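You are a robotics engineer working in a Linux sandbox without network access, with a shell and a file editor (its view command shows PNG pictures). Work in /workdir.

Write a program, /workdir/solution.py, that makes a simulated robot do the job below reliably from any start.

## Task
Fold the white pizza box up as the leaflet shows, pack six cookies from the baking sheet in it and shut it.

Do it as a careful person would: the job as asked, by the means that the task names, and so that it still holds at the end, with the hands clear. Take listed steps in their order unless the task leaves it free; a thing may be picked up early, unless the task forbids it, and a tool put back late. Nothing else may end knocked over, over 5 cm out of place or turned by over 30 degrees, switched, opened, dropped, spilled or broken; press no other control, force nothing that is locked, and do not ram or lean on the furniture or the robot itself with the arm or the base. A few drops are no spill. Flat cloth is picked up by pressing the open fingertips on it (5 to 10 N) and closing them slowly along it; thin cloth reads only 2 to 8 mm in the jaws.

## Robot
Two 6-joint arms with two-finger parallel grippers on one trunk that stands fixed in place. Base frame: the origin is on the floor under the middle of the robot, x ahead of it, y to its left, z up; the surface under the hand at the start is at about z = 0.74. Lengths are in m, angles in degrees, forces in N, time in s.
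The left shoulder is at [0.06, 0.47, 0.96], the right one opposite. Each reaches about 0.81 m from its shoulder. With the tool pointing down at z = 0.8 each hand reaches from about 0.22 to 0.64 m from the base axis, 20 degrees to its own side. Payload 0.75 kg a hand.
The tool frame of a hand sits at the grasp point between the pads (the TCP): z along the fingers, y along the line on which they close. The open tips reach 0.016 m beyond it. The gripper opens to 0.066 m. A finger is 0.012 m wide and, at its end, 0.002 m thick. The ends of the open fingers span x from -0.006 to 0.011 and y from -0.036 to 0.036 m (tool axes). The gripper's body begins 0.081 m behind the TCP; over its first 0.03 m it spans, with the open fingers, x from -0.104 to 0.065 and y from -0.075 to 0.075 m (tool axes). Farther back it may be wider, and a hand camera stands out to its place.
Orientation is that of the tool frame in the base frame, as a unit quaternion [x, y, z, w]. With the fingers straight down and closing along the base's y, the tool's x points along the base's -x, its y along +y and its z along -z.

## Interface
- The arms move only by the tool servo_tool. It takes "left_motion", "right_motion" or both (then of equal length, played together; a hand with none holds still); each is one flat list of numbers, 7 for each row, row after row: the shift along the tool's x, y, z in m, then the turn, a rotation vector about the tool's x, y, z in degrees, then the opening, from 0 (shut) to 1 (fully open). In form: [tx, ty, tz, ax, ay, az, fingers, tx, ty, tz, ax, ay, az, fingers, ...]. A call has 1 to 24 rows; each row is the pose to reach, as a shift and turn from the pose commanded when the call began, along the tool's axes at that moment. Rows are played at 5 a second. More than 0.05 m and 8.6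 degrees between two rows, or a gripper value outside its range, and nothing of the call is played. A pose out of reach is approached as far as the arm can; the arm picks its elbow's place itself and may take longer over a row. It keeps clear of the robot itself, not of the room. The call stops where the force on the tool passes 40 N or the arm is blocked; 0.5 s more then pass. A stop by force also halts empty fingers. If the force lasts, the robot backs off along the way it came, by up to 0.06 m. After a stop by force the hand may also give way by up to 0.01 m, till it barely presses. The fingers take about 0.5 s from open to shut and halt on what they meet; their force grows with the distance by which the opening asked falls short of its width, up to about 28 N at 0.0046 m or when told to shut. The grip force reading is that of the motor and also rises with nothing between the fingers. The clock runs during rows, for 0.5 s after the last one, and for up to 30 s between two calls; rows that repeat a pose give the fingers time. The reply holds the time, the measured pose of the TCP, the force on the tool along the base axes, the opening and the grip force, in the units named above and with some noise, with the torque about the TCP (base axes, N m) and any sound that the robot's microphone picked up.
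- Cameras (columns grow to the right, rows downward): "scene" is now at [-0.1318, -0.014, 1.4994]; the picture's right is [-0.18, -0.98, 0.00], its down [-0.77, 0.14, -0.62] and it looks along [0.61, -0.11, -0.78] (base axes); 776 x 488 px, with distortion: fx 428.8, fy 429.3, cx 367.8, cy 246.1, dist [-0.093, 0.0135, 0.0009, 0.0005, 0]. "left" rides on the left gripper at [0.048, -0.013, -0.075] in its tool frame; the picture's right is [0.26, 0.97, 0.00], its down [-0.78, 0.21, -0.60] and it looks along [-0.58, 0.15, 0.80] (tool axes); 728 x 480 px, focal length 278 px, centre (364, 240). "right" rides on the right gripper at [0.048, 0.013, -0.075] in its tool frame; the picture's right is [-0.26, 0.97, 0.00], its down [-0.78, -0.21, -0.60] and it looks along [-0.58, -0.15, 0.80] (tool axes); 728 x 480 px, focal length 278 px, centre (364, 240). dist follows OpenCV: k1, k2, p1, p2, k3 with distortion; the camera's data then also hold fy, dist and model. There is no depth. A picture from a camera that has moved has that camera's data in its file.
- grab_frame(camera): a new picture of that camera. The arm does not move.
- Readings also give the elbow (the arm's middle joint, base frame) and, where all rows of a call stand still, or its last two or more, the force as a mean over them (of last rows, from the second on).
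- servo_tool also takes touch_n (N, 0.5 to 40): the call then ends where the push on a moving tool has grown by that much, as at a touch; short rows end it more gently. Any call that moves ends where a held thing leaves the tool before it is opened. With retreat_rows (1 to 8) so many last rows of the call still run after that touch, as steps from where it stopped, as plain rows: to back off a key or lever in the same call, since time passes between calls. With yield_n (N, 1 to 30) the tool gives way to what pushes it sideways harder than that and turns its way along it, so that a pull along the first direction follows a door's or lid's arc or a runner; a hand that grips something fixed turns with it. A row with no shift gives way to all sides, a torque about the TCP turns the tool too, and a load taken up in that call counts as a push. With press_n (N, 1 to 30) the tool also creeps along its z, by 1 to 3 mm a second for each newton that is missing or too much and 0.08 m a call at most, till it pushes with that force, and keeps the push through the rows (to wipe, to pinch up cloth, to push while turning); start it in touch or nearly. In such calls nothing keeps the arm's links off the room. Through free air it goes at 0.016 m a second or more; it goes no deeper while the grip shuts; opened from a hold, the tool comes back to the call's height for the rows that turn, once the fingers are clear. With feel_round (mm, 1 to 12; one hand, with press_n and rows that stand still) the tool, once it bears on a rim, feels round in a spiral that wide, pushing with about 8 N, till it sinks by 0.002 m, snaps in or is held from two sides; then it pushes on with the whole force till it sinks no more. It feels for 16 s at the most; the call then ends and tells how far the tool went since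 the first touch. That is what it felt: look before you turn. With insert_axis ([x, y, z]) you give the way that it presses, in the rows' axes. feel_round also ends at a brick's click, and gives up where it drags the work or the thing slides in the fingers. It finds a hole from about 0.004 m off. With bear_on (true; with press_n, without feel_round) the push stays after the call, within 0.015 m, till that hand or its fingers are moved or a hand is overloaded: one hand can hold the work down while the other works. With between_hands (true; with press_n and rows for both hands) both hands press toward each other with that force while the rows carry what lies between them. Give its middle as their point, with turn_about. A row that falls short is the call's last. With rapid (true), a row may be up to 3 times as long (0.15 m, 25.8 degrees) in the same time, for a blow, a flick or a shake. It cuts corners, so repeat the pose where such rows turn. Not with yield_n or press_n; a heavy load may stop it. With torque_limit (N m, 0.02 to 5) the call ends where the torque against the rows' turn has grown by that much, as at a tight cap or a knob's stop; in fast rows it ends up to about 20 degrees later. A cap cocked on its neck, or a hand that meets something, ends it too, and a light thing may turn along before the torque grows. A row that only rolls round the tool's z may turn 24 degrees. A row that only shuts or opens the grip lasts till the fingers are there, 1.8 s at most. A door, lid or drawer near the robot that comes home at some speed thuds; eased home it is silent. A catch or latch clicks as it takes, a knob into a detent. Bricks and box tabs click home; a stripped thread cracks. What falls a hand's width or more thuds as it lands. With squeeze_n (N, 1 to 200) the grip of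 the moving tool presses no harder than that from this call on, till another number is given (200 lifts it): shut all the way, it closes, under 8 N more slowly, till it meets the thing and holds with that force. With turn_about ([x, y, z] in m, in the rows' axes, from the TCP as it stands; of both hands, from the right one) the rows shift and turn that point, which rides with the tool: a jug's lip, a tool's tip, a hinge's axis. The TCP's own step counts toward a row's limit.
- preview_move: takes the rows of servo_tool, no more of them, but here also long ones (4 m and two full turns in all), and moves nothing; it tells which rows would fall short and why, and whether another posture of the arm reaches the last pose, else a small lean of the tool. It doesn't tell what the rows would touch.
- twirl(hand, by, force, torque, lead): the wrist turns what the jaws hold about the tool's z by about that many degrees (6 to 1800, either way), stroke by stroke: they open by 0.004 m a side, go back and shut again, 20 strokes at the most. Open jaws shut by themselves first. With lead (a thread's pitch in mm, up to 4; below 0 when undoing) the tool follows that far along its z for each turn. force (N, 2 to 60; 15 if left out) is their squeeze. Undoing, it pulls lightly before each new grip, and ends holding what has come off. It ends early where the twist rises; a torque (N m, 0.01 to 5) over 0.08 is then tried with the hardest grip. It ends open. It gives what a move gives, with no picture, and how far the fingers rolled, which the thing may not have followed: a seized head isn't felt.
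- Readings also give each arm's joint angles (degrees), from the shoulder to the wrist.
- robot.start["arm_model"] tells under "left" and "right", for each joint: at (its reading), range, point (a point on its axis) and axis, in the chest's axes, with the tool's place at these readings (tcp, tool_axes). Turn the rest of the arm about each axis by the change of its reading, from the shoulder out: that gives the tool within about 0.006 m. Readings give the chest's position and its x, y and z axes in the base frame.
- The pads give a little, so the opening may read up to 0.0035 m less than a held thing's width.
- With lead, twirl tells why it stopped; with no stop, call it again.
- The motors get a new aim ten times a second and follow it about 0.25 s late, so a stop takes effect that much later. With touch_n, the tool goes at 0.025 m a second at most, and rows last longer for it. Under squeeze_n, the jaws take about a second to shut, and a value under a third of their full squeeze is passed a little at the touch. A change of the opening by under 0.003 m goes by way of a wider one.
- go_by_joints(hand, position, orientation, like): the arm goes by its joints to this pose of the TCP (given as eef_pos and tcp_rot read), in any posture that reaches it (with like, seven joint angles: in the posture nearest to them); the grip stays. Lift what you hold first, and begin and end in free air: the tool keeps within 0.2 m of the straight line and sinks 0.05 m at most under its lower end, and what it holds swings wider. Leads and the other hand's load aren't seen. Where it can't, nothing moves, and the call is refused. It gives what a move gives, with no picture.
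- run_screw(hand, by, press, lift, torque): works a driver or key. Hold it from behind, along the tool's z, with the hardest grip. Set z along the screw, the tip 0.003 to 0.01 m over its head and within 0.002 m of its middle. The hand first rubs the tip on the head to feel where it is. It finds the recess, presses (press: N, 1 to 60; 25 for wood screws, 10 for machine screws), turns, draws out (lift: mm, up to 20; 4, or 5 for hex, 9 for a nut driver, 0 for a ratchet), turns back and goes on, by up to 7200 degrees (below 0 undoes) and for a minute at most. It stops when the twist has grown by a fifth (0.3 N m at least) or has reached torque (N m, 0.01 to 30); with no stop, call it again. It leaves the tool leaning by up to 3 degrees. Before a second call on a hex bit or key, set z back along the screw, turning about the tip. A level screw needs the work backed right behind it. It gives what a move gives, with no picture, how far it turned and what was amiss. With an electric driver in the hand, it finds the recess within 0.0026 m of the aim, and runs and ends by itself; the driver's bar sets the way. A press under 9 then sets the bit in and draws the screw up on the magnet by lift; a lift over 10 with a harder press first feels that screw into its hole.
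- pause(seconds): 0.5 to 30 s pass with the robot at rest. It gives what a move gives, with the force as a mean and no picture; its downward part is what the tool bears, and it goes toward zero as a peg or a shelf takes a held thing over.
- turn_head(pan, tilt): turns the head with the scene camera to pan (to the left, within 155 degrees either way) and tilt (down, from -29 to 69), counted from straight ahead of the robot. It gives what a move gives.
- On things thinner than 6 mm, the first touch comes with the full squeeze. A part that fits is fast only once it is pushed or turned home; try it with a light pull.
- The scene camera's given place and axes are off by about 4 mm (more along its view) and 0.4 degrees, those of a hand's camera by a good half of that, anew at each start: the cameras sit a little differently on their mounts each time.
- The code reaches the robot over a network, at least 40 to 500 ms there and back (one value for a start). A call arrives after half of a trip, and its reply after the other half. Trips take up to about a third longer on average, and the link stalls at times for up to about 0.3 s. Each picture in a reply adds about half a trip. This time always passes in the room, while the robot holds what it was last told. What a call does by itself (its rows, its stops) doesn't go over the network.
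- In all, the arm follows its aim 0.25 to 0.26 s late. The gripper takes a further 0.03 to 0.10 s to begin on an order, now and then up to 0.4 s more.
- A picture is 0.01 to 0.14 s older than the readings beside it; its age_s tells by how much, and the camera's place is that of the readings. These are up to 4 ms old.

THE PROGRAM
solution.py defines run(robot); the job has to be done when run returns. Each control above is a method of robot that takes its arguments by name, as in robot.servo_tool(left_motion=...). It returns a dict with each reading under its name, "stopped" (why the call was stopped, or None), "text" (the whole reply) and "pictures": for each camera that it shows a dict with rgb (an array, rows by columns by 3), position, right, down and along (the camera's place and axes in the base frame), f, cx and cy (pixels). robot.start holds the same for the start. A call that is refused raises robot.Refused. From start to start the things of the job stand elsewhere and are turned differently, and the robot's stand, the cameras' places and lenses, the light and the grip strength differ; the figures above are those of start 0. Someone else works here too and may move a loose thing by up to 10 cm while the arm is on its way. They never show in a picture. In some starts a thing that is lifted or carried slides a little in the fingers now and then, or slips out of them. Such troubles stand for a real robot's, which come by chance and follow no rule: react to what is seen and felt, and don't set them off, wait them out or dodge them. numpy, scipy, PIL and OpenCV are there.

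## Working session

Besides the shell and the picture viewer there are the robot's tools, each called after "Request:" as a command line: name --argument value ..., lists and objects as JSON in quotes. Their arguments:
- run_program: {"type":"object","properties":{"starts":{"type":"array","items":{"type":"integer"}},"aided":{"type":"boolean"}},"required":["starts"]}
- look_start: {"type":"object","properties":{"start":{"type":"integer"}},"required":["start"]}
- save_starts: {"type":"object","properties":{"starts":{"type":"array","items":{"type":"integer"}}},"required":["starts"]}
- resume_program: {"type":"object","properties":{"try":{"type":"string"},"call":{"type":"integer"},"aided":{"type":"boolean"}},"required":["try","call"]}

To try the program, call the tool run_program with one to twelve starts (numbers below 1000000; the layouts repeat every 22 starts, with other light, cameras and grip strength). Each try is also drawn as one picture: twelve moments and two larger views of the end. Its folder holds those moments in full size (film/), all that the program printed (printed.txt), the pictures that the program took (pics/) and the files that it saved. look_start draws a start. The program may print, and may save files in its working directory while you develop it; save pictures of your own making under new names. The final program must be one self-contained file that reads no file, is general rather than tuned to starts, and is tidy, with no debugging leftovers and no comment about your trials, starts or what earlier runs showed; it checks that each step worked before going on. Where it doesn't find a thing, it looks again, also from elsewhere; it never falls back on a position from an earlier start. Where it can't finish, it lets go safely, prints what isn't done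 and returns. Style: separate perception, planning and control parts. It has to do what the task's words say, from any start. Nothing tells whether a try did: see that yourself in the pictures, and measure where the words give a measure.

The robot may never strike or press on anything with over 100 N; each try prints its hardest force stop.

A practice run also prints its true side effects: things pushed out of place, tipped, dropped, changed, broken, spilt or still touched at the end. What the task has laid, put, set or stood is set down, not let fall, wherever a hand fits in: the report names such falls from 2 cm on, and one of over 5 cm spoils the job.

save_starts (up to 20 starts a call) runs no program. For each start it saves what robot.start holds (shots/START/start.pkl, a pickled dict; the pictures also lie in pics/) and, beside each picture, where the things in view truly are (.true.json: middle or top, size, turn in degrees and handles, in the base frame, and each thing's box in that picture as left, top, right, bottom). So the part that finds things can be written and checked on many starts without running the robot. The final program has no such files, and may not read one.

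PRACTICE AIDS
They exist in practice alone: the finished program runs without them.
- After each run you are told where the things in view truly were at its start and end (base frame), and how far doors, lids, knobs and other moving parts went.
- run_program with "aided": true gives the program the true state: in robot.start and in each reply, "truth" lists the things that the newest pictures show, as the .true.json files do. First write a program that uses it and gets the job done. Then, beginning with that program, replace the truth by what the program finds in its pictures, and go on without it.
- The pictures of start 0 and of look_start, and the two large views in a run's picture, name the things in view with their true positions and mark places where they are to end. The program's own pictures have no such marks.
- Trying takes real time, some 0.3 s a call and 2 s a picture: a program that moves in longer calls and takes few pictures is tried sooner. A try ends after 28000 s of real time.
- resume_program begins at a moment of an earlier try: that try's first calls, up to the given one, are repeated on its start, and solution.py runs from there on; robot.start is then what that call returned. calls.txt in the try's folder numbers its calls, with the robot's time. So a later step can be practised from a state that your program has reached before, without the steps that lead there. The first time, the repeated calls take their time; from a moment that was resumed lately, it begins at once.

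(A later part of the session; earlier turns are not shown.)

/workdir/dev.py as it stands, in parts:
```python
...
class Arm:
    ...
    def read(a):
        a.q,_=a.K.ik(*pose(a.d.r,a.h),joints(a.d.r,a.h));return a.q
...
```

View /workdir/runs/073_start457/film.png

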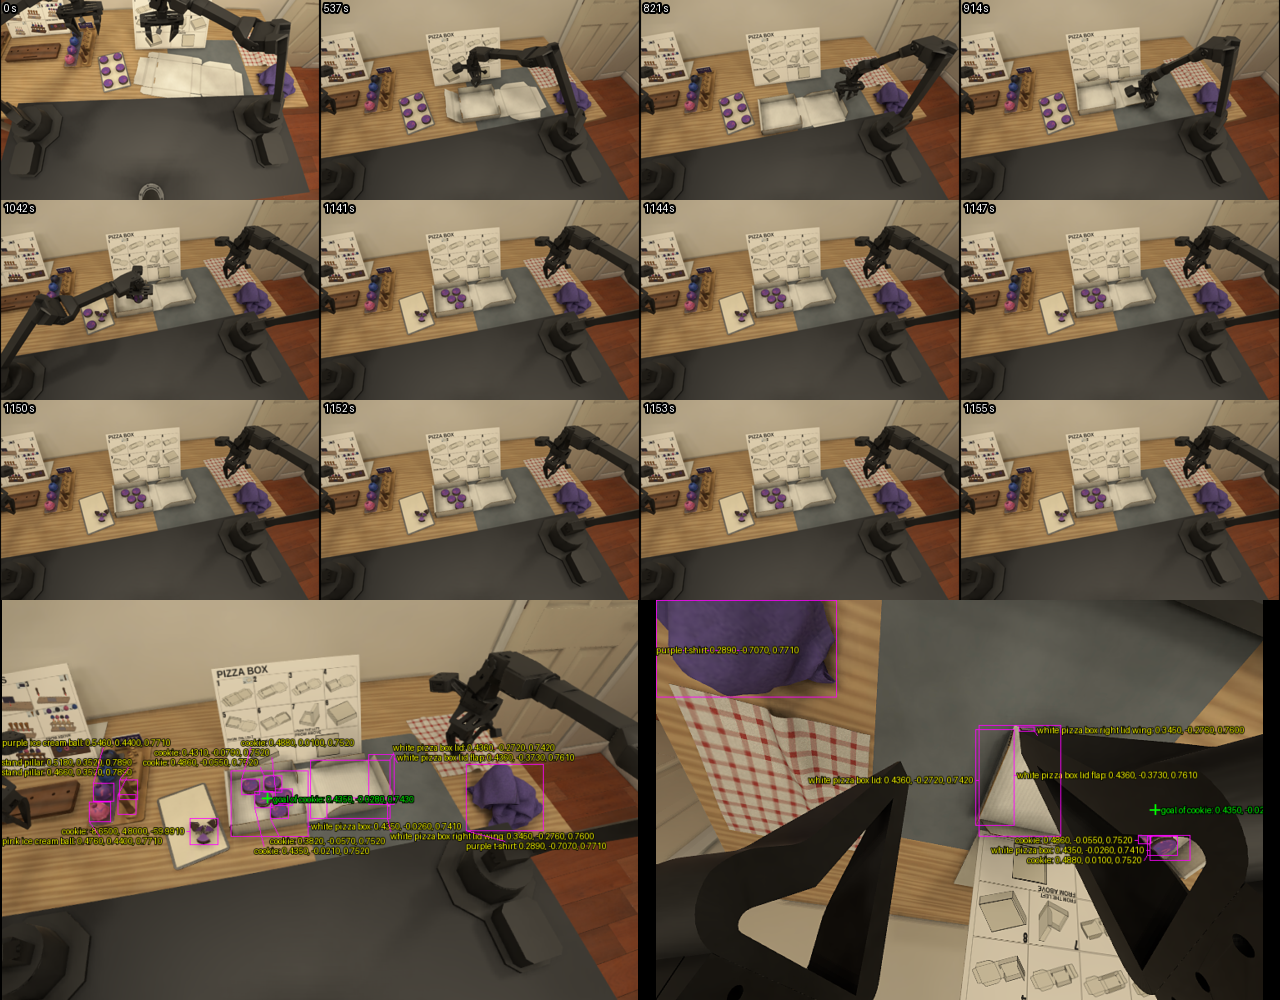

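```bash
cd /workdir && sed -n 550,580p runs/073_start457/calls.txt | tr '\n' ';'; ls runs/073_start457/pics | sed -n '1,400p' | grep -c png; cat um.py; grep -n "def shut" -A18 src/c_control.py; grep -n "def reach" -A18 src/c_control.py; python3 um.py 073_start457 2 1.2 553 555 564 567
```

```text
550 972.6 s grab_frame;551 972.9 s grab_frame;552 977.1 s servo_tool;553 977.3 s grab_frame;554 980.9 s servo_tool;555 981.1 s grab_frame;556 982.5 s servo_tool;557 983.6 s servo_tool;558 987.2 s servo_tool;559 988.4 s pause;560 989.6 s servo_tool;561 990.9 s servo_tool;562 992.4 s servo_tool;563 995.7 s servo_tool;564 996.0 s grab_frame;565 996.5 s grab_frame;566 1000.1 s servo_tool;567 1000.3 s grab_frame;568 1001.7 s servo_tool;569 1002.9 s servo_tool;570 1004.0 s servo_tool;571 1005.1 s servo_tool;572 1007.6 s servo_tool;573 1008.8 s pause;574 1011.9 s servo_tool;575 1012.1 s grab_frame;576 1012.4 s grab_frame;577 1013.6 s servo_tool;578 1015.3 s servo_tool;579 1016.4 s servo_tool;580 1018.2 s servo_tool;200
import sys,cv2,numpy as np,glob
# um.py RUN COLS SCALE callnumbers : pictures of an unaided try
run='/workdir/runs/'+sys.argv[1];cols=int(sys.argv[2]);sc=float(sys.argv[3])
def table(run):
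    g=[int(l.split()[0]) for l in open(run+'/calls.txt') if 'grab_frame' in l]
    fs=sorted((f for f in glob.glob(run+'/pics/*.png') if '/000_' not in f),key=lambda f:int(f.split('/')[-1].split('_')[0]));print(len(g),len(fs));return dict(zip(g,fs))
T=table(run);ims=[]
for n in sys.argv[4:]:
    im=cv2.resize(cv2.imread(T[int(n)]),(int(728*sc),int(480*sc)),interpolation=cv2.INTER_AREA);cv2.putText(im,n,(4,16),0,.55,(0,255,255),2);ims.append(im)
ims+=[ims[0]*0]*(-len(ims)%cols)
cv2.imwrite('/workdir/v/a.png',np.vstack([np.hstack(ims[i:i+cols]) for i in range(0,len(ims),cols)]))
315:    def shut(self, squeeze=200, opening=0.0):
316-        """Close the jaws, wait until they stand still, and give their width."""
317-        self.push([self.aim()._replace(opening=opening)], hold=3, squeeze_n=squeeze)
318-        for _ in range(5):
319-            before = self.width()
320-            if before < 4 * MM:
321-                break
322-            self.link.wait(0.5)
323-            if before - self.width() < 0.6 * MM:
324-                break
325-        return self.width()
326-
327-    def let_go(self, opening, distance):
328-        here = self.aim()._replace(opening=min(OPEN, max(opening, self.width() + 0.012)))
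329-        self.push([here, here, backed(here, distance)], hold=0)
330-
331-    def lift(self, shift):
332-        """Stop pressing, and then move away by this much."""
333-        here = self.aim()._replace(press=0)
268:    def reach(self, pose, slack=1.2 * MM, **options):
269-        """Move to a pose, and once more if the hand came to rest beside it."""
270-        self.move([pose], **options)
271-        if math.dist(self.true_pose().tip, pose.tip) > slack:
272-            self.move([pose], **options)
273-
274-    def push(self, poses, **options):
275-        """Move through poses in which the card may slide out from between the fingers."""
276-        for _ in range(3):
277-            with contextlib.suppress(Slipped):
278-                return self.move(poses, **options)
279-            poses = poses[-1:]
280-
281-    def descend(self, poses, **options):
282-        """Push through these poses without ever rising, and again while the hand stays above the last."""
283-        for _ in range(4):
284-            top = self.aim().tip[2]
285-            with contextlib.suppress(Slipped):
286-                self.move([shifted(pose, UP * min(0, top - pose.tip[2])) for pose in poses], **options)
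219 219
```

View /workdir/v/a.png

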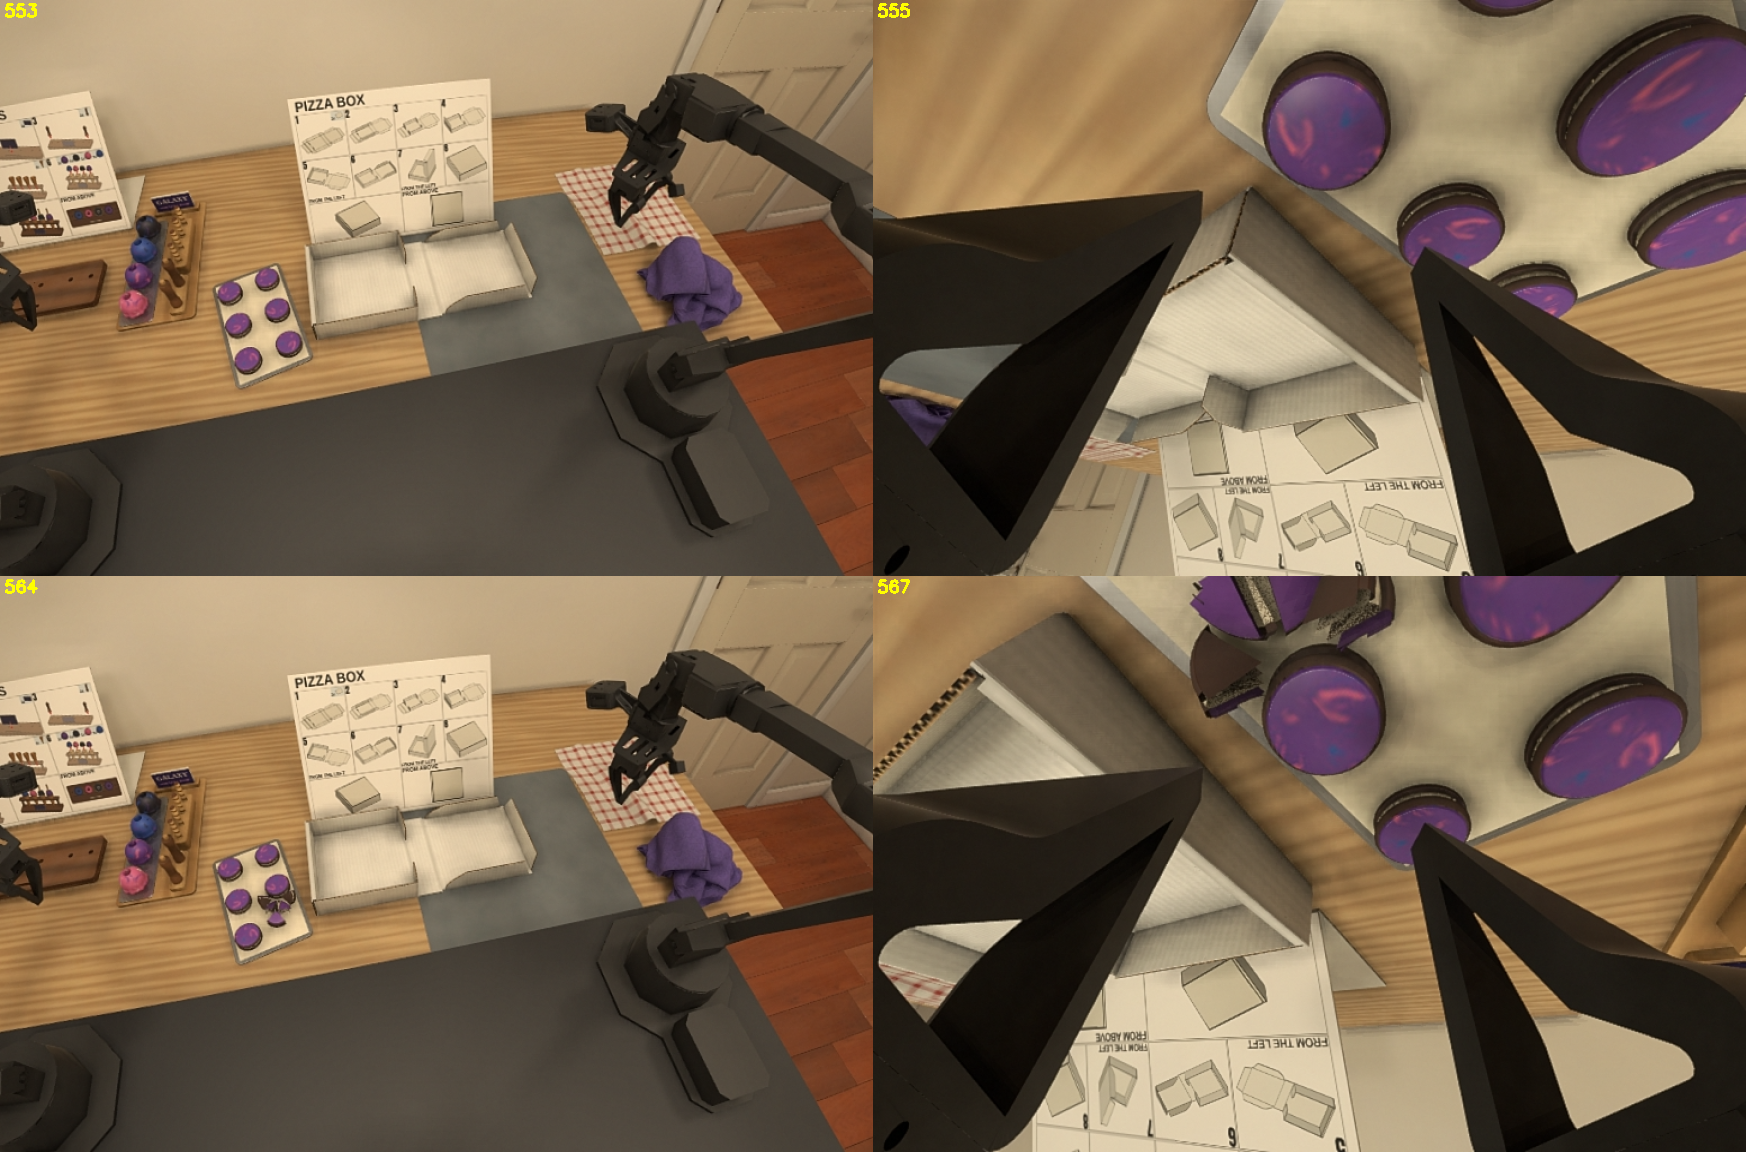

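```bash
cd /workdir && grep -n "def withdraw" -A32 src/*.py | cut -d- -f3-; grep -n "def persist" -A40 src/e_job.py | cut -d- -f2-; grep -n "def cookie_poses" -A16 src/d_planning.py; grep -n "def transfer" -A36 src/d_planning.py | cut -d- -f2-; grep -n "def cookies_near" -A22 src/b_perception.py | cut -d- -f2-
cat > /workdir/probe1.py <<'EOF'
import numpy as np
def show(tag, r):
    print(tag, r.get("left_eef_pos"), r.get("left_force"), r.get("left_gripper_width"), r.get("left_grip_force"), r.get("stopped"),
          [l for l in r["text"].splitlines() if "heard" in l])
def look(robot):
    r = robot.grab_frame(camera="left"); 
    print([ (t.get("name"), t.get("middle")) for t in (r.get("truth") or []) if "cookie" in str(t.get("name"))] if isinstance(r.get("truth"), list) else str(r.get("truth"))[:1500])
    robot.grab_frame(camera="scene")
def run(robot):
    show("start", robot.start)
    look(robot)
    r = robot.servo_tool(left_motion=[0,0,0,0,0,0,0.04/0.066]*4, squeeze_n=9); show("shut", r)
    r = robot.pause(seconds=0.5); show("pause", r)
    look(robot)
EOF
cp probe1.py solution.py
```

```text
src/c_control.py:336:    def withdraw(self):
        """From wherever the hand is: stop pressing, open, and back away by the first way that works.

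        Doubled card springs apart and wedges itself in the jaws, unless they open all the way.
        """
        here = self.aim()._replace(press=0)
        opening = OPEN if self.width() > 5 * MM else 0.022
        for ways in ([shifted(here, UP * 4 * MM)], [shifted(here, UP * 4 * MM, opening=opening)],
                     [backed(here, 0.05), shifted(here, UP * 0.05), backed(here, 0.025)]):
            for way in ways:
                try:
                    self.move([way], hold=2)
                    break
                except Setback:
                    continue

67:    def persist(self, what, done, act, tries, guesses=tuple):
        """Act until `done`; after a setback get clear, look afresh with these guesses, and go on from there."""
        for _ in range(tries):
            if done():
                return
            try:
                act()
            except Setback as setback:
                print(f"{what}: {setback}")
                self.stand_clear()
                self.look_afresh(what, guesses())
        if not done():
            raise Unfinished(what)

    def stand_clear(self):
        """The left hand goes first, since the right may be holding the box down for it."""
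        for arm in self.arms * 2:
            if not arm.parked:
                arm.withdraw()
            with contextlib.suppress(Setback):
                self.park(arm)

    def look_afresh(self, what, guesses):
        others = [angles_between(name, -2, 100, 4) for name in CREASES if self.angle(name) > 3
                  and name not in ("rim", "inner") and "ear" not in name
                  and not any(name in options[0] for options in guesses)]
        for y, more in ((None, []), (0, []), (200, []), (None, others), (100, others)):
            with contextlib.suppress(Setback):
                if y is not None:
                    height = (self.box.top() - TABLE) / MM + 90
                    plan = self.planner.leaning(self.right, self.box, [(x, y, height) for x in (0, 50, -50)], (180, 0))
                    self.travel(self.right, plan.poses(self.box)[0])
                self.eyes.look(None if y is None else self.right, list(guesses) + more, 6)
                return
        raise Unfinished(f"{what}: the box cannot be made out")

    def travel(self, arm, pose, hold=1):
        height = TABLE + 0.25 if self.box is None else max(TABLE + 0.09, self.box.top() + 0.045)
        arm.travel(pose, height, hold)

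    def park(self, arm):
217:def cookie_poses(arm, top, option):
218-    lean, yaw, flip = option
219-    x, y, _ = outward(arm, top)
220-    axes = rot_z(math.degrees(math.atan2(y, x)) + yaw) @ rot_y(-lean) @ rot_z(flip) @ DOWN
221-    grip = Pose(top + UP * (MM - COOKIE_HEIGHT / 2) + axes[:, 2] * 0.006, axes, 0.054)
222-    return [shifted(grip, UP * 0.065), grip]
223-
224-
225-def tray_balls(box, cookies):
226-    """The tray's walls and these cookies, as points that a finger may come fairly close to."""
227-    line = np.linspace(-95, 95, 25)
228-    plan = [point for u in line for point in [(96, u), (-96, u), (u, -95), (u, -101)] + [(u, 98)] * int(abs(u) > 38)]
229-    points = [box.middle + np.array([(x, y, z) for x, y in plan for z in (30, 47)]) @ box.axes.T * MM]
230-    ring = np.radians(np.arange(0, 360, 20))
231-    points += [top + np.c_[np.cos(ring), np.sin(ring), np.full(18, -0.2)] * 0.021 for top in cookies]
232-    points = np.concatenate(points)
233-    return np.c_[points, np.full(len(points), -0.006)][None]
470:    def transfer(self, ways, walls):
        """The best of these ways (a cost, an arm, a cookie and its goal), with the plans to take it and put it down."""
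        best, bound = None, math.inf
        for (extra, arm, top, goal), order in itertools.product(ways, (-1, 1)):
            if bound > extra + 5:
                take, put = self.both_places(arm, *(top, goal)[::order], walls)[::order]
                if extra + put.cost + take.cost < bound:
                    best, bound = (take, top, put, goal), extra + put.cost + take.cost
        return best

    def packing_cost(self, box):
        """How hard the first and the farthest places in the tray are for the left hand, or else for the right."""
        tops, cost = slot_tops(box), 0
        for i in (0, 2, 4):
            obstacle = tray_balls(box, tops[:i])
            by_left = self.cookie(self.left, tops[i], obstacle, range(0, 31, 10)).cost
            if by_left > 6:
                by_left = min(by_left, 4 + self.cookie(self.right, tops[i], obstacle, range(0, 31, 10)).cost)
            cost += by_left
        return cost

    def anchor(self, box):
        return self.choose(self.left, box, anchor_poses, list(itertools.product((35, 42), (0, 15), (0, 30))))

    def raise_lid(self, box, obstacle):
        options = list(itertools.product((45, 38, 30, 22), SENSES))
        return self.choose(self.right, box, raise_lid_poses, options, obstacle)

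    def sweep(self, box):
        options = list(itertools.product((38, 30, 22, 15), (90, -90, 180, 0)))
        return self.choose(self.right, box, sweep_poses, options)

    def backstop(self, box, obstacle):
        options = list(itertools.product((10, 20, 30), (0, 25), (90, -90)))
        return self.choose(self.right, box, backstop_poses, options, obstacle)

    def tuck(self, box, obstacle):
555:    def cookies_near(self, view, top, span):
        """Cookie tops that a hand camera shows round this place, the nearest first."""
        white = self.white * np.percentile(view.rgb[::4, ::4, 1], 95) / self.white[1]
        discs = find_discs(view, white, top, span)
        return sorted((disc.top for disc in discs), key=lambda seen: math.dist(seen, top))

    def sight(self, arm):
        """Learn the errors of an arm that may still be far off, from where its camera sees the flat blank."""
        (view, angles), calibration = self.hand_view(arm), self.calibrations[arm]
        view.slack = 0.02, 3
        doubt = 0.3 ** len(calibration.sights)
        spread = np.r_[1.5, 1.2, 1.5, 2, 2, 3.5, np.zeros(8)] * doubt
        trials = []
        for change in np.random.default_rng(0).normal(size=(int(20 + 250 * doubt), 14)) * spread:
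            trial = copy.copy(view)
            trial.position, trial.axes = arm.camera_pose(angles, arm.errors + change)
            trials.append(trial)
        trials = sorted(trials, key=lambda trial: -merit([trial], self.box, 4 * MM))[:4]
        for trial in trials:
            fit_box([trial], self.box, {}, vec(9, 6, 4, 3, 2, 1, 1) * MM, play=(1e-5, 1e-5, 1e-3))
        view = max(trials, key=lambda trial: merit([trial], self.box))
        if bears_out(view, self.box, 35, 0.65):
            calibration.sight(angles, view)
```

Request:
resume_program --try "073_start457" --call 557 --aided true

```text
start 457: the program ran to its end; ended at 990 s after 6 calls; force stops 1, the hardest at 40 N; side effects: cookie broken; picture: runs/074_start457/film.png
truly, at the start (base frame, m): white pizza box middle [0.361, -0.142, 0.741], turned 168.0 degrees; cookie middle [0.332, 0.128, 0.753], turned 124.0 degrees; white pizza box inside top [0.361, -0.144, 0.743], turned 168.0 degrees; cookie middle [0.392, 0.225, 0.753], turned 74.0 degrees; cookie middle [0.313, 0.205, 0.753], turned 174.0 degrees; cookie middle [0.491, 0.167, 0.753], turned -76.0 degrees; cookie middle [0.472, 0.244, 0.753], turned -26.0 degrees; cookie middle [0.412, 0.147, 0.753], turned 24.0 degrees; white pizza box front wall middle [0.386, -0.019, 0.741], turned to -0.0 degrees (shut 90.0, open 0.0); white pizza box wall top middle [0.392, 0.008, 0.741], turned to -0.0 degrees (shut 90.0, open 0.0); white pizza box right front ear middle [0.269, 0.007, 0.741], turned to -0.0 degrees (shut 90.0, open 0.0); white pizza box inner wall middle [0.397, 0.034, 0.741], turned to 0.0 degrees (shut 90.0, open 0.0); white pizza box right side middle [0.243, -0.118, 0.741], turned to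 0.0 degrees (shut 90.0, open 0.0); white pizza box left front ear middle [0.505, -0.041, 0.741], turned to -0.0 degrees (shut 90.0, open 0.0); baking sheet middle [0.402, 0.186, 0.742], turned 104.0 degrees; stand pillar middle [0.466, 0.352, 0.789], turned -90.0 degrees
truly, at the end (base frame, m): white pizza box middle [0.435, -0.026, 0.742], turned -180.0 degrees; cookie middle [0.491, 0.167, 0.753], turned -76.0 degrees; white pizza box inside top [0.435, -0.028, 0.743], turned -180.0 degrees; cookie middle [0.392, 0.225, 0.753], turned 74.0 degrees; cookie middle [0.313, 0.205, 0.753], turned 174.0 degrees; cookie middle [0.472, 0.244, 0.753], turned -26.0 degrees; cookie middle [0.412, 0.147, 0.753], turned 24.0 degrees; cookie middle [-8.65, 4.8, -59.991], turned 129.0 degrees; baking sheet middle [0.402, 0.186, 0.742], turned 104.0 degrees; white pizza box front wall middle [0.434, 0.076, 0.766], turned to 89.4 degrees (shut 90.0, open 0.0); white pizza box inner wall middle [0.434, 0.069, 0.765], turned to 84.9 degrees (shut 90.0, open 0.0); white pizza box wall top middle [0.434, 0.073, 0.789], turned to 94.2 degrees (shut 90.0, open 0.0); white pizza box right side middle [0.338, -0.026, 0.766], turned to 89.7 degrees (shut 90.0, open 0.0); white pizza box left side middle [0.531, -0.025, 0.766], turned to 90.1 degrees (shut 90.0, open 0.0); white pizza box right back ear middle [0.365, -0.126, 0.766], turned to 85.9 degrees (shut 90.0, open 0.0); stand pillar middle [0.518, 0.352, 0.789], turned -90.0 degrees
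truly, parts that move: white pizza box front wall turns from 90 (shut) to 0 (open) degrees: -0 at the start, -0.2 to 90.6 on the way, 89.4 at the end; white pizza box wall top turns from 90 (shut) to 0 (open) degrees: -0 at the start, -0 to 97.1 on the way, 94.2 at the end; white pizza box right front ear turns from 90 (shut) to 0 (open) degrees: -0 at the start, -4.9 to 147.3 on the way, 89.6 at the end; white pizza box inner wall turns from 90 (shut) to 0 (open) degrees: 0 at the start, -0.1 to 110.4 on the way, 84.9 at the end; white pizza box right side turns from 90 (shut) to 0 (open) degrees: 0 at the start, 0 to 137.8 on the way, 89.7 at the end; white pizza box left front ear turns from 90 (shut) to 0 (open) degrees: -0 at the start, -4.6 to 145.6 on the way, 89.6 at the end; white pizza box lid flap turns from 90 (shut) to 0 (open) degrees: 0 at the start, 0 to 149.8 on the way, 77.2 at the end; white pizza box lid turns from 90 (shut) to 0 (open) degrees: 0 at the start, -0.5 to 0.5 on the way, 0.3 at the end
start [0.3277, 0.1251, 0.7651] [0.2, -1.1, 1.6] 0.0656 0.0 None ['heard: crash']
[('cookie', None), ('cookie', None), ('cookie', None), ('cookie', None), ('cookie', None), ('cookie', None)]
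shut [0.3283, 0.1269, 0.7639] [0.4, -0.8, 0.3] 0.0405 0.0 None []
pause [0.3282, 0.127, 0.7637] [0.2, -0.4, 0.3] 0.0405 0.2 None []
[('cookie', None), ('cookie', None), ('cookie', None), ('cookie', None), ('cookie', None), ('cookie', None)]
```

```bash
cd /workdir && cp job.py solution.py; ls runs/074_start457/pics | tail; python3 - <<'EOF'
import cv2,glob,numpy as np
fs=sorted(glob.glob('/workdir/runs/074_start457/pics/*.png'),key=lambda f:int(f.split('/')[-1].split('_')[0]))[-4:]
ims=[cv2.resize(cv2.imread(f),(874,576)) for f in fs]
cv2.imwrite('/workdir/v/a.png',np.vstack([np.hstack(ims[:2]),np.hstack(ims[2:])]))
EOF
```

```text
611_left.json
611_left.png
612_scene.json
612_scene.png
615_left.json
615_left.png
616_scene.json
616_scene.png
```

View /workdir/v/a.png

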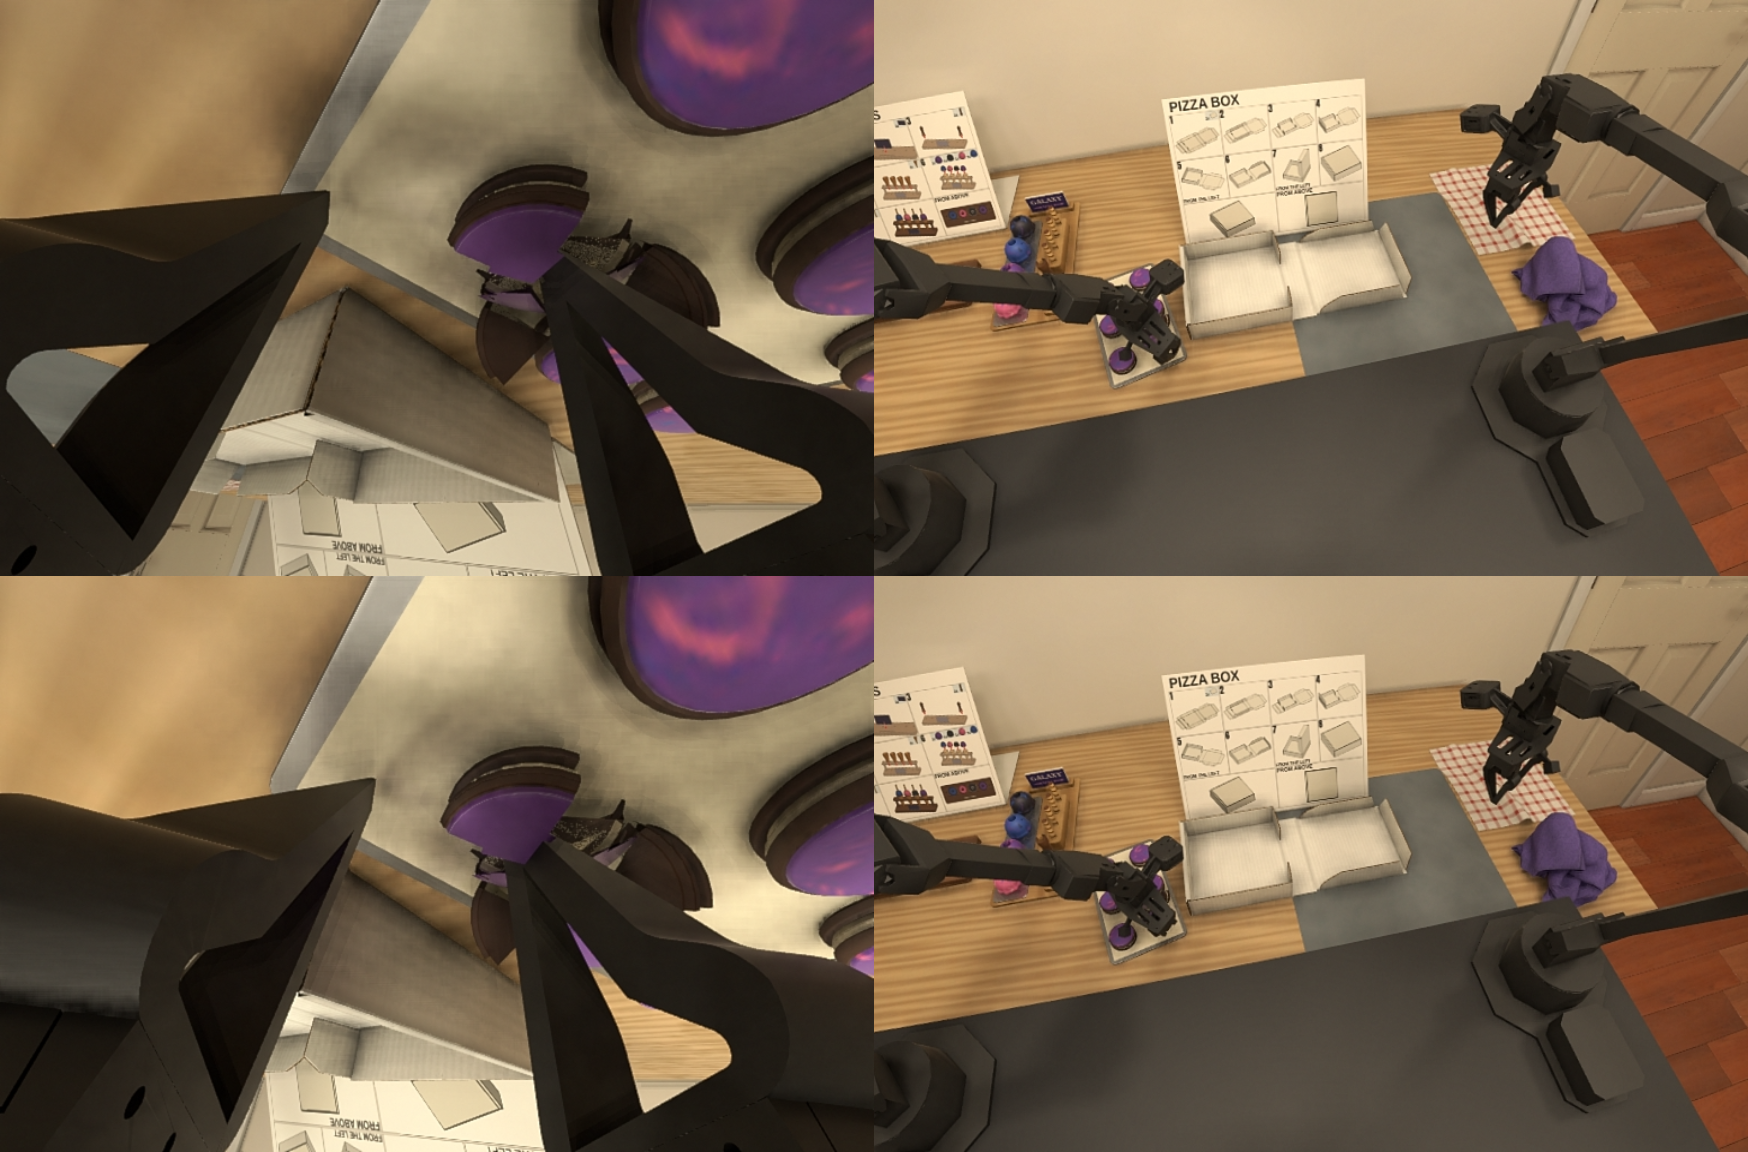

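```bash
cd /workdir && awk '/def roll_front/,/# --- cookies/' src/e_job.py; cat variant.py; cat devrun.py; python3 uc.py 073_start454 560 900 | cut -c1-1500
```

```text
    def roll_front(self):
        hold, roll, _ = self.planner.roll(self.box)
        left, right = self.left, self.right
        grip = self.approach(hold)[1]
        self.pinch(right, grip)
        right.move([shifted(grip, -UP * MM, opening=0, lever=0)], hold=2)
        self.eyes.look(give=6)
        poses = self.approach(roll, alone=False)
        way, self.link.clicks, self.pressed_home = poses[:-4], 0, False
        left.push(way[1:5], step=0.008, swing=4, squeeze_n=200)
        for first in range(5, len(way) - 2, 2):
            left.push(way[first:min(first + 2, len(way) - 2)], step=0.008, swing=4)
        left.descend(way[-2:], step=0.008, swing=4)
        self.squeeze_front(poses[-4:])
        squeezing = left.aim()
        right.move([grip._replace(opening=0, press=0)])
        right.let_go(0.055, 0.04)
        left.descend([shifted(squeezing, -UP * 1.5 * MM)], step=0.004)
        self.eyes.box = self.box.bent({"front": 90, "rim": 90, "inner": 88, "left side": 89, "right side": 89})
        self.lock_front()
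        self.eyes.look(left, [front_guesses()])

    def squeeze_front(self, poses):
        """Shut the rolled wall between the left hand's fingers; a finger that rose would drag it open again."""
        for attempt in range(2):
            self.left.descend(poses[attempt:2], step=0.005, swing=4, hold=2, squeeze_n=200)
            self.left.descend(poses[2:], step=0.004)
            if 0.006 < self.left.shut() < 0.0105:
                return
        raise Setback("the inner wall did not roll in")

    def lock_front(self):
        """The right hand presses the wall home by its rim, while the left keeps it shut."""
        left, right, rounds = self.left, self.right, 0
        for inward in vec(0, -2.5, 2.5, 0) * MM:
            with contextlib.suppress(Setback):
                self.eyes.look(right)
            with contextlib.suppress(Setback):
                down = self.approach_rim()
                self.pressed_home = self.press_front_home(shifted(down, self.box.axes[:, 1] * inward))
                rounds += 1
            if self.pressed_home:
                break
            left.shut()
            right.lift(UP * 0.03)
        self.pressed_home |= rounds >= 2
        right.lift(UP * 0.035 + self.box.axes[:, 1] * 0.06)
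        left.let_go(0.04 if self.link.clicks else OPEN, 0.06)

    def approach_rim(self):
        """The right hand comes from the lid's side, since the straight way may lead through the left hand."""
        plan = self.planner.lock(self.box, self.left.body())
        self.travel(self.right, shifted(plan.poses(self.box)[0], self.box.axes @ vec(0, 0.08, 0.025)), hold=0)
        return self.approach(plan, alone=False)[1]

    def press_front_home(self, down):
        """Press harder while the left hand's grip eases; True if the tabs are heard or felt to go into their slots."""
        left, right, grip, depths = self.left, self.right, None, []
        right.reach(shifted(down, UP * 5 * MM, press=0))
        for press, *eased in LOCKING:
            if eased != grip:
                squeeze, opening = grip = eased
                left.push([left.aim()._replace(opening=opening)], hold=2, squeeze_n=squeeze)
            right.push([down._replace(press=press)], hold=2)
            depths.append(down.tip[2] - right.true_pose().tip[2])
            if not -5 * MM < depths[-1] < 8 * MM:
                raise Stopped("the finger missed the rim")
        return bool(self.link.clicks or depths[-1] > min(2.5 * MM, depths[1] + 2.3 * MM))

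    # --- cookies ---
_lock=Job.lock_front
def lock(j):
    if S.rolls==1: raise Setback('forced')
    _lock(j)
Job.lock_front=lock
def stop(j): raise TimeoutError('dev end')
Job.fold_lid_edges=stop
_film=film
def film(n,*w): _film(n if S.rolls>1 else 0,*w)
import sys,os,re,time,pickle,traceback,glob;sys.path.insert(0,'/workdir')
import numpy as np,cv2
import job
from job import *
SH={'rs':'right side','ls':'left side','rfe':'right front ear','lfe':'left front ear','rbe':'right back ear','lbe':'left back ear','fw':'front','wt':'rim','iw':'inner','bw':'back','l':'lid','rlw':'right wing','llw':'left wing','lf':'flap'}
SN={v:k for k,v in SH.items()}
RESCUE=False
S=type('S',(),dict(limit=2800,rolls=0,n=0,clock=0,now={},cookies=[],film=False,job=None,rec=None,depth=0))
def log(*a):
    with open('log.txt','a') as f: f.write(f'{S.clock:4.0f} '+' '.join(map(str,a))+'\n')
def f1(v,d=0): return '['+' '.join(f'{x:.{d}f}' for x in v)+']'
_call=Link.call
def call(s,control,**k):
    if S.clock>S.limit: raise TimeoutError('dev abort')
    S.n+=1;r=_call(s,control,**k);S.clock=r.get('clock',S.clock)
    if control=='grab_frame':
        for t in r.get('truth') or []:
            n=t['name'].replace('white pizza box','').strip();n=''.join(w[0] for w in n.split()) if 'pizza' in t['name'] else n
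            S.now[n or 'b']=t
        c=[np.array(t['centre']) for t in r.get('truth') or [] if t['name']=='cookie']
        if c: S.cookies=c
        p=r['pictures'][k['camera']];cv2.imwrite(f'p{S.n:04d}{k["camera"][0]}.jpg',p['rgb'][...,::-1],[1,92])
    snd=[l for l in r['text'].split('\n') if re.search('click|thud|sound|crack',l)]
    if snd: log('SOUND',' '.join(snd)[:120])
    if r.get('stopped'): log('STOP',r['stopped'][:150])
    elif 'short' in r['text']: log('SHORT',[l for l in r['text'].split('\n') if 'short' in l][0][:150])
    return r
Link.call=call
def truth_box(box):
    ang={SH[k]:t['now'] for k,t in S.now.items() if k in SH and 'now' in t};b=box.bent(ang);t=S.now.get('b')
    if t: b=b.placed(t['centre'][0],t['centre'][1],t['yaw']%360)
    return b,ang,t
def state(box,names=()):
    b,ang,t=truth_box(box);o=f'({box.x*1e3:.0f},{box.y*1e3:.0f},{box.yaw:.0f})'
    bad=False
    if t:
        e=[(box.x-b.x)*1e3,(box.y-b.y)*1e3,(box.yaw-b.yaw+180)%360-180];o+=f1(e)+(f't{t["tilt"]}' if t['tilt'] else '');bad=max(map(abs,e))>7
    for n in CREASES:
        d=box.angles[n]-ang[n] if n in ang else None
        if n in names or d is not None and abs(d)>4: o+=f' {SN[n]}={box.angles[n]:.0f}'+(f'/{ang[n]:.0f}' if n in ang else '')
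        bad|=d is not None and abs(d)>(25 if n in('rim','inner') else 12)
    return o,bad
_track=job.track
def track(views,box,guesses=(),give=3.):
    S.rec=dict(n=S.n,poses=[(v.position,v.axes,v.slack) for v in views],box=(box.x,box.y,box.yaw,box.angles),guesses=guesses,give=give,truth=dict(S.now),white=S.job.eyes.white)
    pickle.dump(S.rec,open(f'k{S.n:04d}.pkl','wb'));S.seen=_track(views,box,guesses,give);return S.seen
job.track=track
_look=Eyes.look
def look(e,arm=None,guesses=(),give=3.):
    S.now={};S.inn='';names=[n for o in guesses for n in o[0]];err=None
    try: seen=_look(e,arm,guesses,give)
    except Setback as x: err=x;seen=S.seen
    o,bad=state(seen.box,names)
    log(f' look#{S.n}{arm.hand[0] if arm else ""} m{seen.match:.2f}',o,*(['BAD'] if bad else []),*([f'ERR {err}'] if err else []),'|',S.inn)
    if RESCUE and S.now and(bad or err):
        e.box=truth_box(seen.box if not err else e.box)[0];return seen._replace(box=e.box)
    if err: raise err
    return seen
Eyes.look=look
def wrap(cls,name,before=None,after=None):
    f=getattr(cls,name)
    def g(s,*a,**k):
        if before: before(s,*a)
        r=f(s,*a,**k)
        if after: after(s,r,*a)
        return r
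    setattr(cls,name,g)
def opt(o): return re.sub(r'np.float64|[\' ]','',str(tuple(round(x,3) if isinstance(x,float) else SN.get(x,x) if isinstance(x,str) else x for x in o)))
wrap(Job,'persist',lambda j,what,*a:log('##',what))
wrap(Job,'approach',lambda j,p,*a:log(' plan',getattr(p.build,'__name__','lean').replace('_poses',''),p.arm.hand[0],opt(p.option),f'c{p.cost:.0f}'))
def inn(c,angles,view):
    p,ax=c.arm.camera_pose(angles,c.arm.errors);tip=-c.arm.mount[0]@c.arm.mount[1]
    S.inn=f1((view.position-p+(view.axes-ax)@tip)*1e3)+f1(turn_of(view.axes@ax.T),1)
    if S.job.box.angles['left side']<1 and not c.taps: log(' sight',c.arm.hand[0],S.inn,f1(c.arm.errors[[0,1,2,3,4,5,12,13]],1))
wrap(Calibration,'sight',inn)
wrap(Calibration,'tap',lambda c,h:log(' tap',c.arm.hand[0],f'{(c.arm.true_pose().tip[2]-h)*1e3:.1f}',f1(c.arm.reading('force'))),lambda c,r,h:log('   ',f1(c.arm.errors,1)))
wrap(Eyes,'find_blank',None,lambda e,r:log(' blank',r,*([state(e.box)[0],len(e.cookies),len(e.strangers)] if r else [])))
wrap(Arm,'shut',None,lambda a,r,*x:log(f'  shut {a.hand[0]} {r*1e3:.1f}'))
def near(c): return f1(min((c-t-UP*.008 for t in S.cookies),key=np.linalg.norm)*1e3) if S.cookies else ''
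wrap(Eyes,'cookies_near',None,lambda e,r,v,top,span:log('  near',len(r),*([f1((r[0]-top)*1e3),'err',near(r[0])] if r else [])))
wrap(Eyes,'count_cookies',None,lambda e,r,v:log('  count',len(e.cookies),[f1(e.box.local(c)[:2]) for c in e.cookies if e.box.holds(c)]))
wrap(Job,'move_cookie',lambda j,t,top,p,s:log(' cookie',t.arm.hand[0],t.option,p.option,f'c{t.cost:.0f}/{p.cost:.0f}',f1(j.box.local(s)[:2])))
wrap(Job,'seat',None,lambda j,r,arm,l,*a:log(f'  seat rise {l.rise*1e3:.1f} F{arm.reading("force")[2]:.0f}'))
for n in('raise_lid','sweep_lid','tuck_lid','anchor','scoop_front','roll_front'): wrap(Job,n,lambda j,*a,n=n:log(' >',n))
_move=Arm.move
def move(a,poses,*x,**k):
    try: _move(a,poses,*x,**k)
    finally:
        if not poses: pass
        elif S.lever:
            l=S.lever;t=a.true_pose();u=t.axes[:,1]*l.sense;B,A=((t.tip+s*u*(a.width()/2+MM)-l.origin)@l.axes*1e3 for s in(-1,1));v=u@l.axes
            S.now={};ex=''
            if 0:
                S.job.link.call('grab_frame',camera=a.hand);b,ang,_=truth_box(S.job.box);ex=f'#{S.n} a{ang.get(S.name,-9):.1f} d{((b.middle-S.job.box.middle)@l.axes)[0]*1e3:.0f}'
            log(f'    L w{a.width()*1e3:.1f} t{np.degrees(np.arcsin(v[2])):.1f} B{f1(B[::2],1)} A{f1(A[::2],1)} F{f1(a.reading("force")@l.axes)} g{a.reading("grip_force"):.0f}',ex)
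        elif S.film:
            S.now={};S.job.link.call('grab_frame',camera='scene');n=S.n
            if S.film>1: S.job.link.call('grab_frame',camera='left')
            b,ang,t=truth_box(S.job.box)
            log(f'   #{n}',a.hand[0],f1(b.local(a.true_pose().tip)),'e',f1((b.local(a.true_pose().tip)-b.local(poses[-1].tip))),'F',f1(a.reading('force')@b.axes),f'w{a.width()*1e3:.0f}',f'({b.x*1e3:.0f},{b.y*1e3:.0f},{b.yaw:.0f})',' '.join(f'{SN[n]}={ang[n]:.0f}' for n in S.watch if n in ang))
Arm.move=move
S.lever=None
_stroke=Job.stroke
def stroke(j,arm,l,name):
    S.lever=l if l.angle<3 else None;S.name=name
    try: _stroke(j,arm,l,name)
    finally: S.lever=None
Job.stroke=stroke
def film(n,*w): S.film=n;S.watch=w
LID='back','lid','flap','left wing','right wing'
wrap(Job,'sweep_lid',lambda j:film(1,*LID));wrap(Job,'tuck_lid',lambda j,f:film(2,*LID));wrap(Job,'stand_clear',lambda j:film(0));wrap(Job,'park',lambda j,a:film(0))
wrap(Job,'pinch',None,lambda j,r,*a:film(2,'front','rim','inner','left side','right side','right front ear','left front ear') if any(f.name=='roll_front' for f in traceback.extract_stack()) else 0)
def rolls(j):
    S.rolls+=1
    if S.rolls>3: raise TimeoutError('dev abort: rolls')
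wrap(Job,'roll_front',rolls,lambda j,r:film(0))
wrap(Job,'__init__',None,lambda j,r,*a:setattr(S,'job',j))
def say(s): log('!!',s);print(s)
job.print=say
def run(robot):
    m=re.search(r'start(\d+)',os.getcwd());S.start=int(m.group(1)) if m else None
    if S.start is None:
        d={int(f.split('/')[-2]):np.abs(np.array(pickle.load(open(f,'rb'))['right_eef_pos'])-robot.start['right_eef_pos']).sum() for f in glob.glob('/workdir/shots/*/start.pkl')};S.start=min(d,key=d.get)
    log(os.getcwd(),S.start)
    for t in robot.start.get('truth') or []:
        if t['name']=='white pizza box': S.now['b']=t
    exec(open('/workdir/variant.py').read(),globals())
    t0=time.process_time()
    try: job.run(robot)
    except Exception: log(traceback.format_exc());print(traceback.format_exc()[-600:])
    log('end cpu',round(time.process_time()-t0),'calls',S.n)
.. 271s 272r. 274s 275r.......... 286s 287l.. 290s 291r..... 297s 298r.. 301s 302r.... 307s. 309s 310l........P1.... 324s 325r... 329s 330r............ 343s 344l.. 347s 348r..... 354s 355r. 357s 358r......... 368s 369r......... 379s 380r......... 390s 391r. 393s 394r..... 400s 401r. 403s 404r........ 413s 414r. 416s 417r..... 423s 424r. 426s 427r........ 436s 437r. 439s 440r....P9.. 448s 449r. 451s 452r...P4.
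```

```bash
cd /workdir && sed -n 1,66p src/e_job.py; grep -n "def lock_poses" -A14 src/d_planning.py| cut -d- -f2-; grep -n "def lock(" -A14 src/d_planning.py| cut -d- -f2-;  grep -n "def find_discs" -A50 src/b_perception.py | cut -d- -f2-
```

```text
# ============================================================================
# The job
# ============================================================================

# Where each hand's camera looks at the blank from, to calibrate its arm: a point (mm on the box), a yaw and a lean.
SIGHTS = {"right": [(0, 30, 190, 0, 0), (20, -60, 110, 0, 0), (-50, 20, 110, 70, 15), (40, 60, 110, -60, 0),
                    (-30, 240, 110, -100, 0), (-20, 150, 120, 180, 10)],
          "left": [(0, -150, 190, 90, 0), (30, -190, 120, 90, 0), (0, -120, 120, 140, 25), (50, -150, 120, 40, 10),
                   (0, -80, 140, 180, 15)]}

# A flat flap follows the finger only if that reaches the table and lies flat on its edge. These are tried in turn:
# the hand's dip and twist, the pinning finger's distance from the crease (mm), the squeeze and the push (N).
FIRST_LIFTS = [(3.6, 0, 13, 14, 17), (3.8, 2, 9, 20, 21), (4.6, -2, 13, 14, 17), (3.6, 0, 20, 20, 21),
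               (5.2, 2, 9, 20, 21), (2.9, 0, 9, 14, 17), (4.2, -3, 9, 20, 21), (3.6, 3, 13, 14, 17)]

# Locking the front wall, step by step: the push on its rim, and the squeeze and opening of the jaws that hold it.
LOCKING = [(10, 9, 0), (18, 9, 0), (26, 9, 0), (27, 4, 0), (28, 4, 0.014)]


class Unfinished(Exception):
    """A step could not be done in several tries."""


def front_guesses():
    """Shapes in which the front wall may rest: leaning out with the inner wall loose, or upright and rolled in."""
    loose = [(front, bend) for front in range(0, 76, 5) for bend in range(0, 141, 10) if front > 25 or bend < 30]
    return [{"front": front, "rim": bend * (0.4 + bend / 1700), "inner": bend * (0.6 - bend / 1700)}
            for front, bend in loose + list(itertools.product((85, 90, 95), (170, 180)))]


def lid_guesses(flap, lowest=0, highest=186):
    """Shapes of the back wall and the lid, whose flap stands square once it is inside the tray."""
    return [{"lid": lid, "back": back, "flap": flap if back + lid < 170 else 90}
            for back in range(0, 91, 5) for lid in range(-6, 97, 4) if lowest <= back + lid <= highest]


class Job:
    def __init__(self, robot):
        self.link = Link(robot)
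        self.arms = self.left, self.right = Arm(self.link, "left"), Arm(self.link, "right")
        self.eyes = Eyes(self.link, self.arms)
        self.planner = Planner(self.eyes.table, self.left, self.right)
        self.misses, self.bends = Counter(), Counter()
        self.pressed_home = self.tray_placed = False
        self.vacated = []       # places on the baking sheet from which the right hand has taken a cookie

    @property
    def box(self):
        return self.eyes.box

    def angle(self, *names):
        return sum(self.box.angles[name] for name in names)

    def steps(self):
        return {"finding the flat box": self.survey,
                "calibrating the arms": self.calibrate,
                "folding the sides up": self.fold_sides,
                "folding the ears in": self.fold_ears,
                "folding and locking the front wall": self.fold_front,
                "folding the lid's wings and flap": self.fold_lid_edges,
                "packing six cookies": self.pack,
                "shutting the lid": self.close_lid}

    # --- trying, looking and getting about ---

208:def lock_poses(box, option):
    """Press on the rim of the rolled wall, so that its tabs go home."""
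    along, lean, sideways, sense = option
    origin, axes = box.hinge("front")
    pose = Pose(origin + axes @ vec(-0.006, along, 0.051),
                axes @ rot_y(-lean) @ rot_x(sideways) @ tool_axes(-UP, vec(0, sense, 0)), 0)
    return [shifted(pose, UP * 0.02), pose._replace(press=10, lever=0)]


def cookie_poses(arm, top, option):
    lean, yaw, flip = option
    x, y, _ = outward(arm, top)
    axes = rot_z(math.degrees(math.atan2(y, x)) + yaw) @ rot_y(-lean) @ rot_z(flip) @ DOWN
    grip = Pose(top + UP * (MM - COOKIE_HEIGHT / 2) + axes[:, 2] * 0.006, axes, 0.054)
    return [shifted(grip, UP * 0.065), grip]
445:    def lock(self, box, obstacle):
        options = [(along, lean, sideways, sense) for lean in (20, 30)
                   for along, sideways in ((-0.08, 25), (-0.08, 35), (-0.08, 15)) for sense in SENSES]
        return self.choose(self.right, box, lock_poses, options, obstacle)

    def cookie(self, arm, top, obstacle, leans, flips=(180, 0)):
        options = [(lean, yaw, flip) for lean in leans for yaw in (0, 20, -20, 45, -45, 70, -70, 90, -90)
                   if lean == 0 or abs(yaw) < 50 for flip in (flips if lean else (180, 0))]
        return self.choose(arm, top, functools.partial(cookie_poses, arm), options, obstacle, 0.05, True)

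    def within_reach(self, plan, top):
        """The hand leans a little more for a cookie that lies farther off than it was planned for."""
        if self.strain(plan.arm, plan.poses(top), among_things=True) < 30:
            return plan
        lean, *rest = plan.option
332:def find_discs(view, white, centre, span, cell=MM):
    """Iced cookie tops in the level square round `centre`, the best seen first."""
    line = np.arange(-span, span, cell)
    grid = centre + np.stack(np.broadcast_arrays(line[:, None], line[None], 0), -1)
    colours = sample(view.rgb, view.project(grid)[0]) / white
    iced = cv2.morphologyEx(purple(colours).astype(np.float32), cv2.MORPH_CLOSE, np.ones((3, 3)))
    near = np.arange(-0.04, 0.04 + cell / 2, cell)
    radius = np.hypot(near[:, None], near[None])

    def share(mask, inner, outer):
        ring = ((radius >= inner) & (radius < outer)).astype(np.float32)
        return cv2.filter2D(mask.astype(np.float32), -1, ring / ring.sum(), borderType=cv2.BORDER_CONSTANT)

    icing = COOKIE_RADIUS - 1.5 * MM
    filled = share(iced, 0, icing)
    worth = cv2.GaussianBlur(filled - 0.8 * share(iced, icing + MM, icing + 6 * MM), (0, 0), 1)
    on_white = share(pale(colours), icing + 6 * MM, 0.04)
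    discs = []
    while worth.max() > 0.4:
        i, j = np.unravel_index(worth.argmax(), worth.shape)
        discs.append(Disc(grid[i, j], filled[i, j], on_white[i, j]))
        cv2.circle(worth, (int(j), int(i)), round(1.5 * COOKIE_RADIUS / cell), 0, -1)
    return discs


class TableMap:
    """Where the table is, and what lies or stands on it besides the box.

    The place where the baking sheet is first seen stays taken, so that nudges to the sheet cannot add up.
    """

    CELL = 4 * MM
    CORNER = vec(0.16, -0.8)

    def __init__(self):
        self.grid = np.dstack([np.mgrid[:170, :380].transpose(1, 2, 0) * self.CELL + self.CORNER,
                               np.full((170, 380), TABLE)])
        self.table, self.things, self.standing, self.sheet = np.zeros((4, 170, 380), bool)
        self.distances = {}

    def update(self, view, box, white, arms, cookies):
        hidden = np.zeros(view.clear.shape, np.uint8)
        for name in NAMES:
            outline = np.rint(view.project(box.corners(name))[0]).astype(np.int32)
            cv2.fillConvexPoly(hidden, outline, 1)
            cv2.polylines(hidden, [outline], True, 1, 7)
        pixels, depths = view.project(arms[:, :3])
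        for pixel, radius in zip(np.rint(pixels).astype(int), arms[:, 3] / depths * view.focal):
            cv2.circle(hidden, tuple(pixel.tolist()), int(radius * 1.5) + 3, 1, -1)
        pixels = view.project(self.grid)[0]
        seen = sample(view.clear * (1 - hidden), pixels) > 0.9
```

```bash
cd /workdir && python3 - <<'EOF'
import glob,re
for f in sorted(glob.glob('runs/0[4-7]*/**/log.txt',recursive=True)):
    L=open(f).read().split('\n')
    idx=[i for i,l in enumerate(L) if 'plan lock' in l]
    if not idx: continue
    out=[]
    for l in L[idx[0]:idx[-1]+22]:
        if 'plan lock' in l: out.append('|')
        if 'SOUND' in l: out.append('C'*l.count('click'))
        m=re.search(r'#\d+ (\w) \[(\S+) (\S+) (\S+)\].*wt=(\d+) iw=(\d+)',l)
        if m: out.append(m.group(5)); last=m
        if m and m.group(1)=='r' and int(m.group(4))<58: y=m.group(3)
        if '##' in l: break
    o=[]
    for x in out:
        if not o or o[-1]!=x:o.append(x)
    if int(f[5:8])>=52: print(f.split('/')[1],'y',y,' '.join(o),'iw',last.group(6))
EOF
```

```text
Traceback (most recent call last):
  File "<stdin>", line 17, in <module>
NameError: name 'y' is not defined
```

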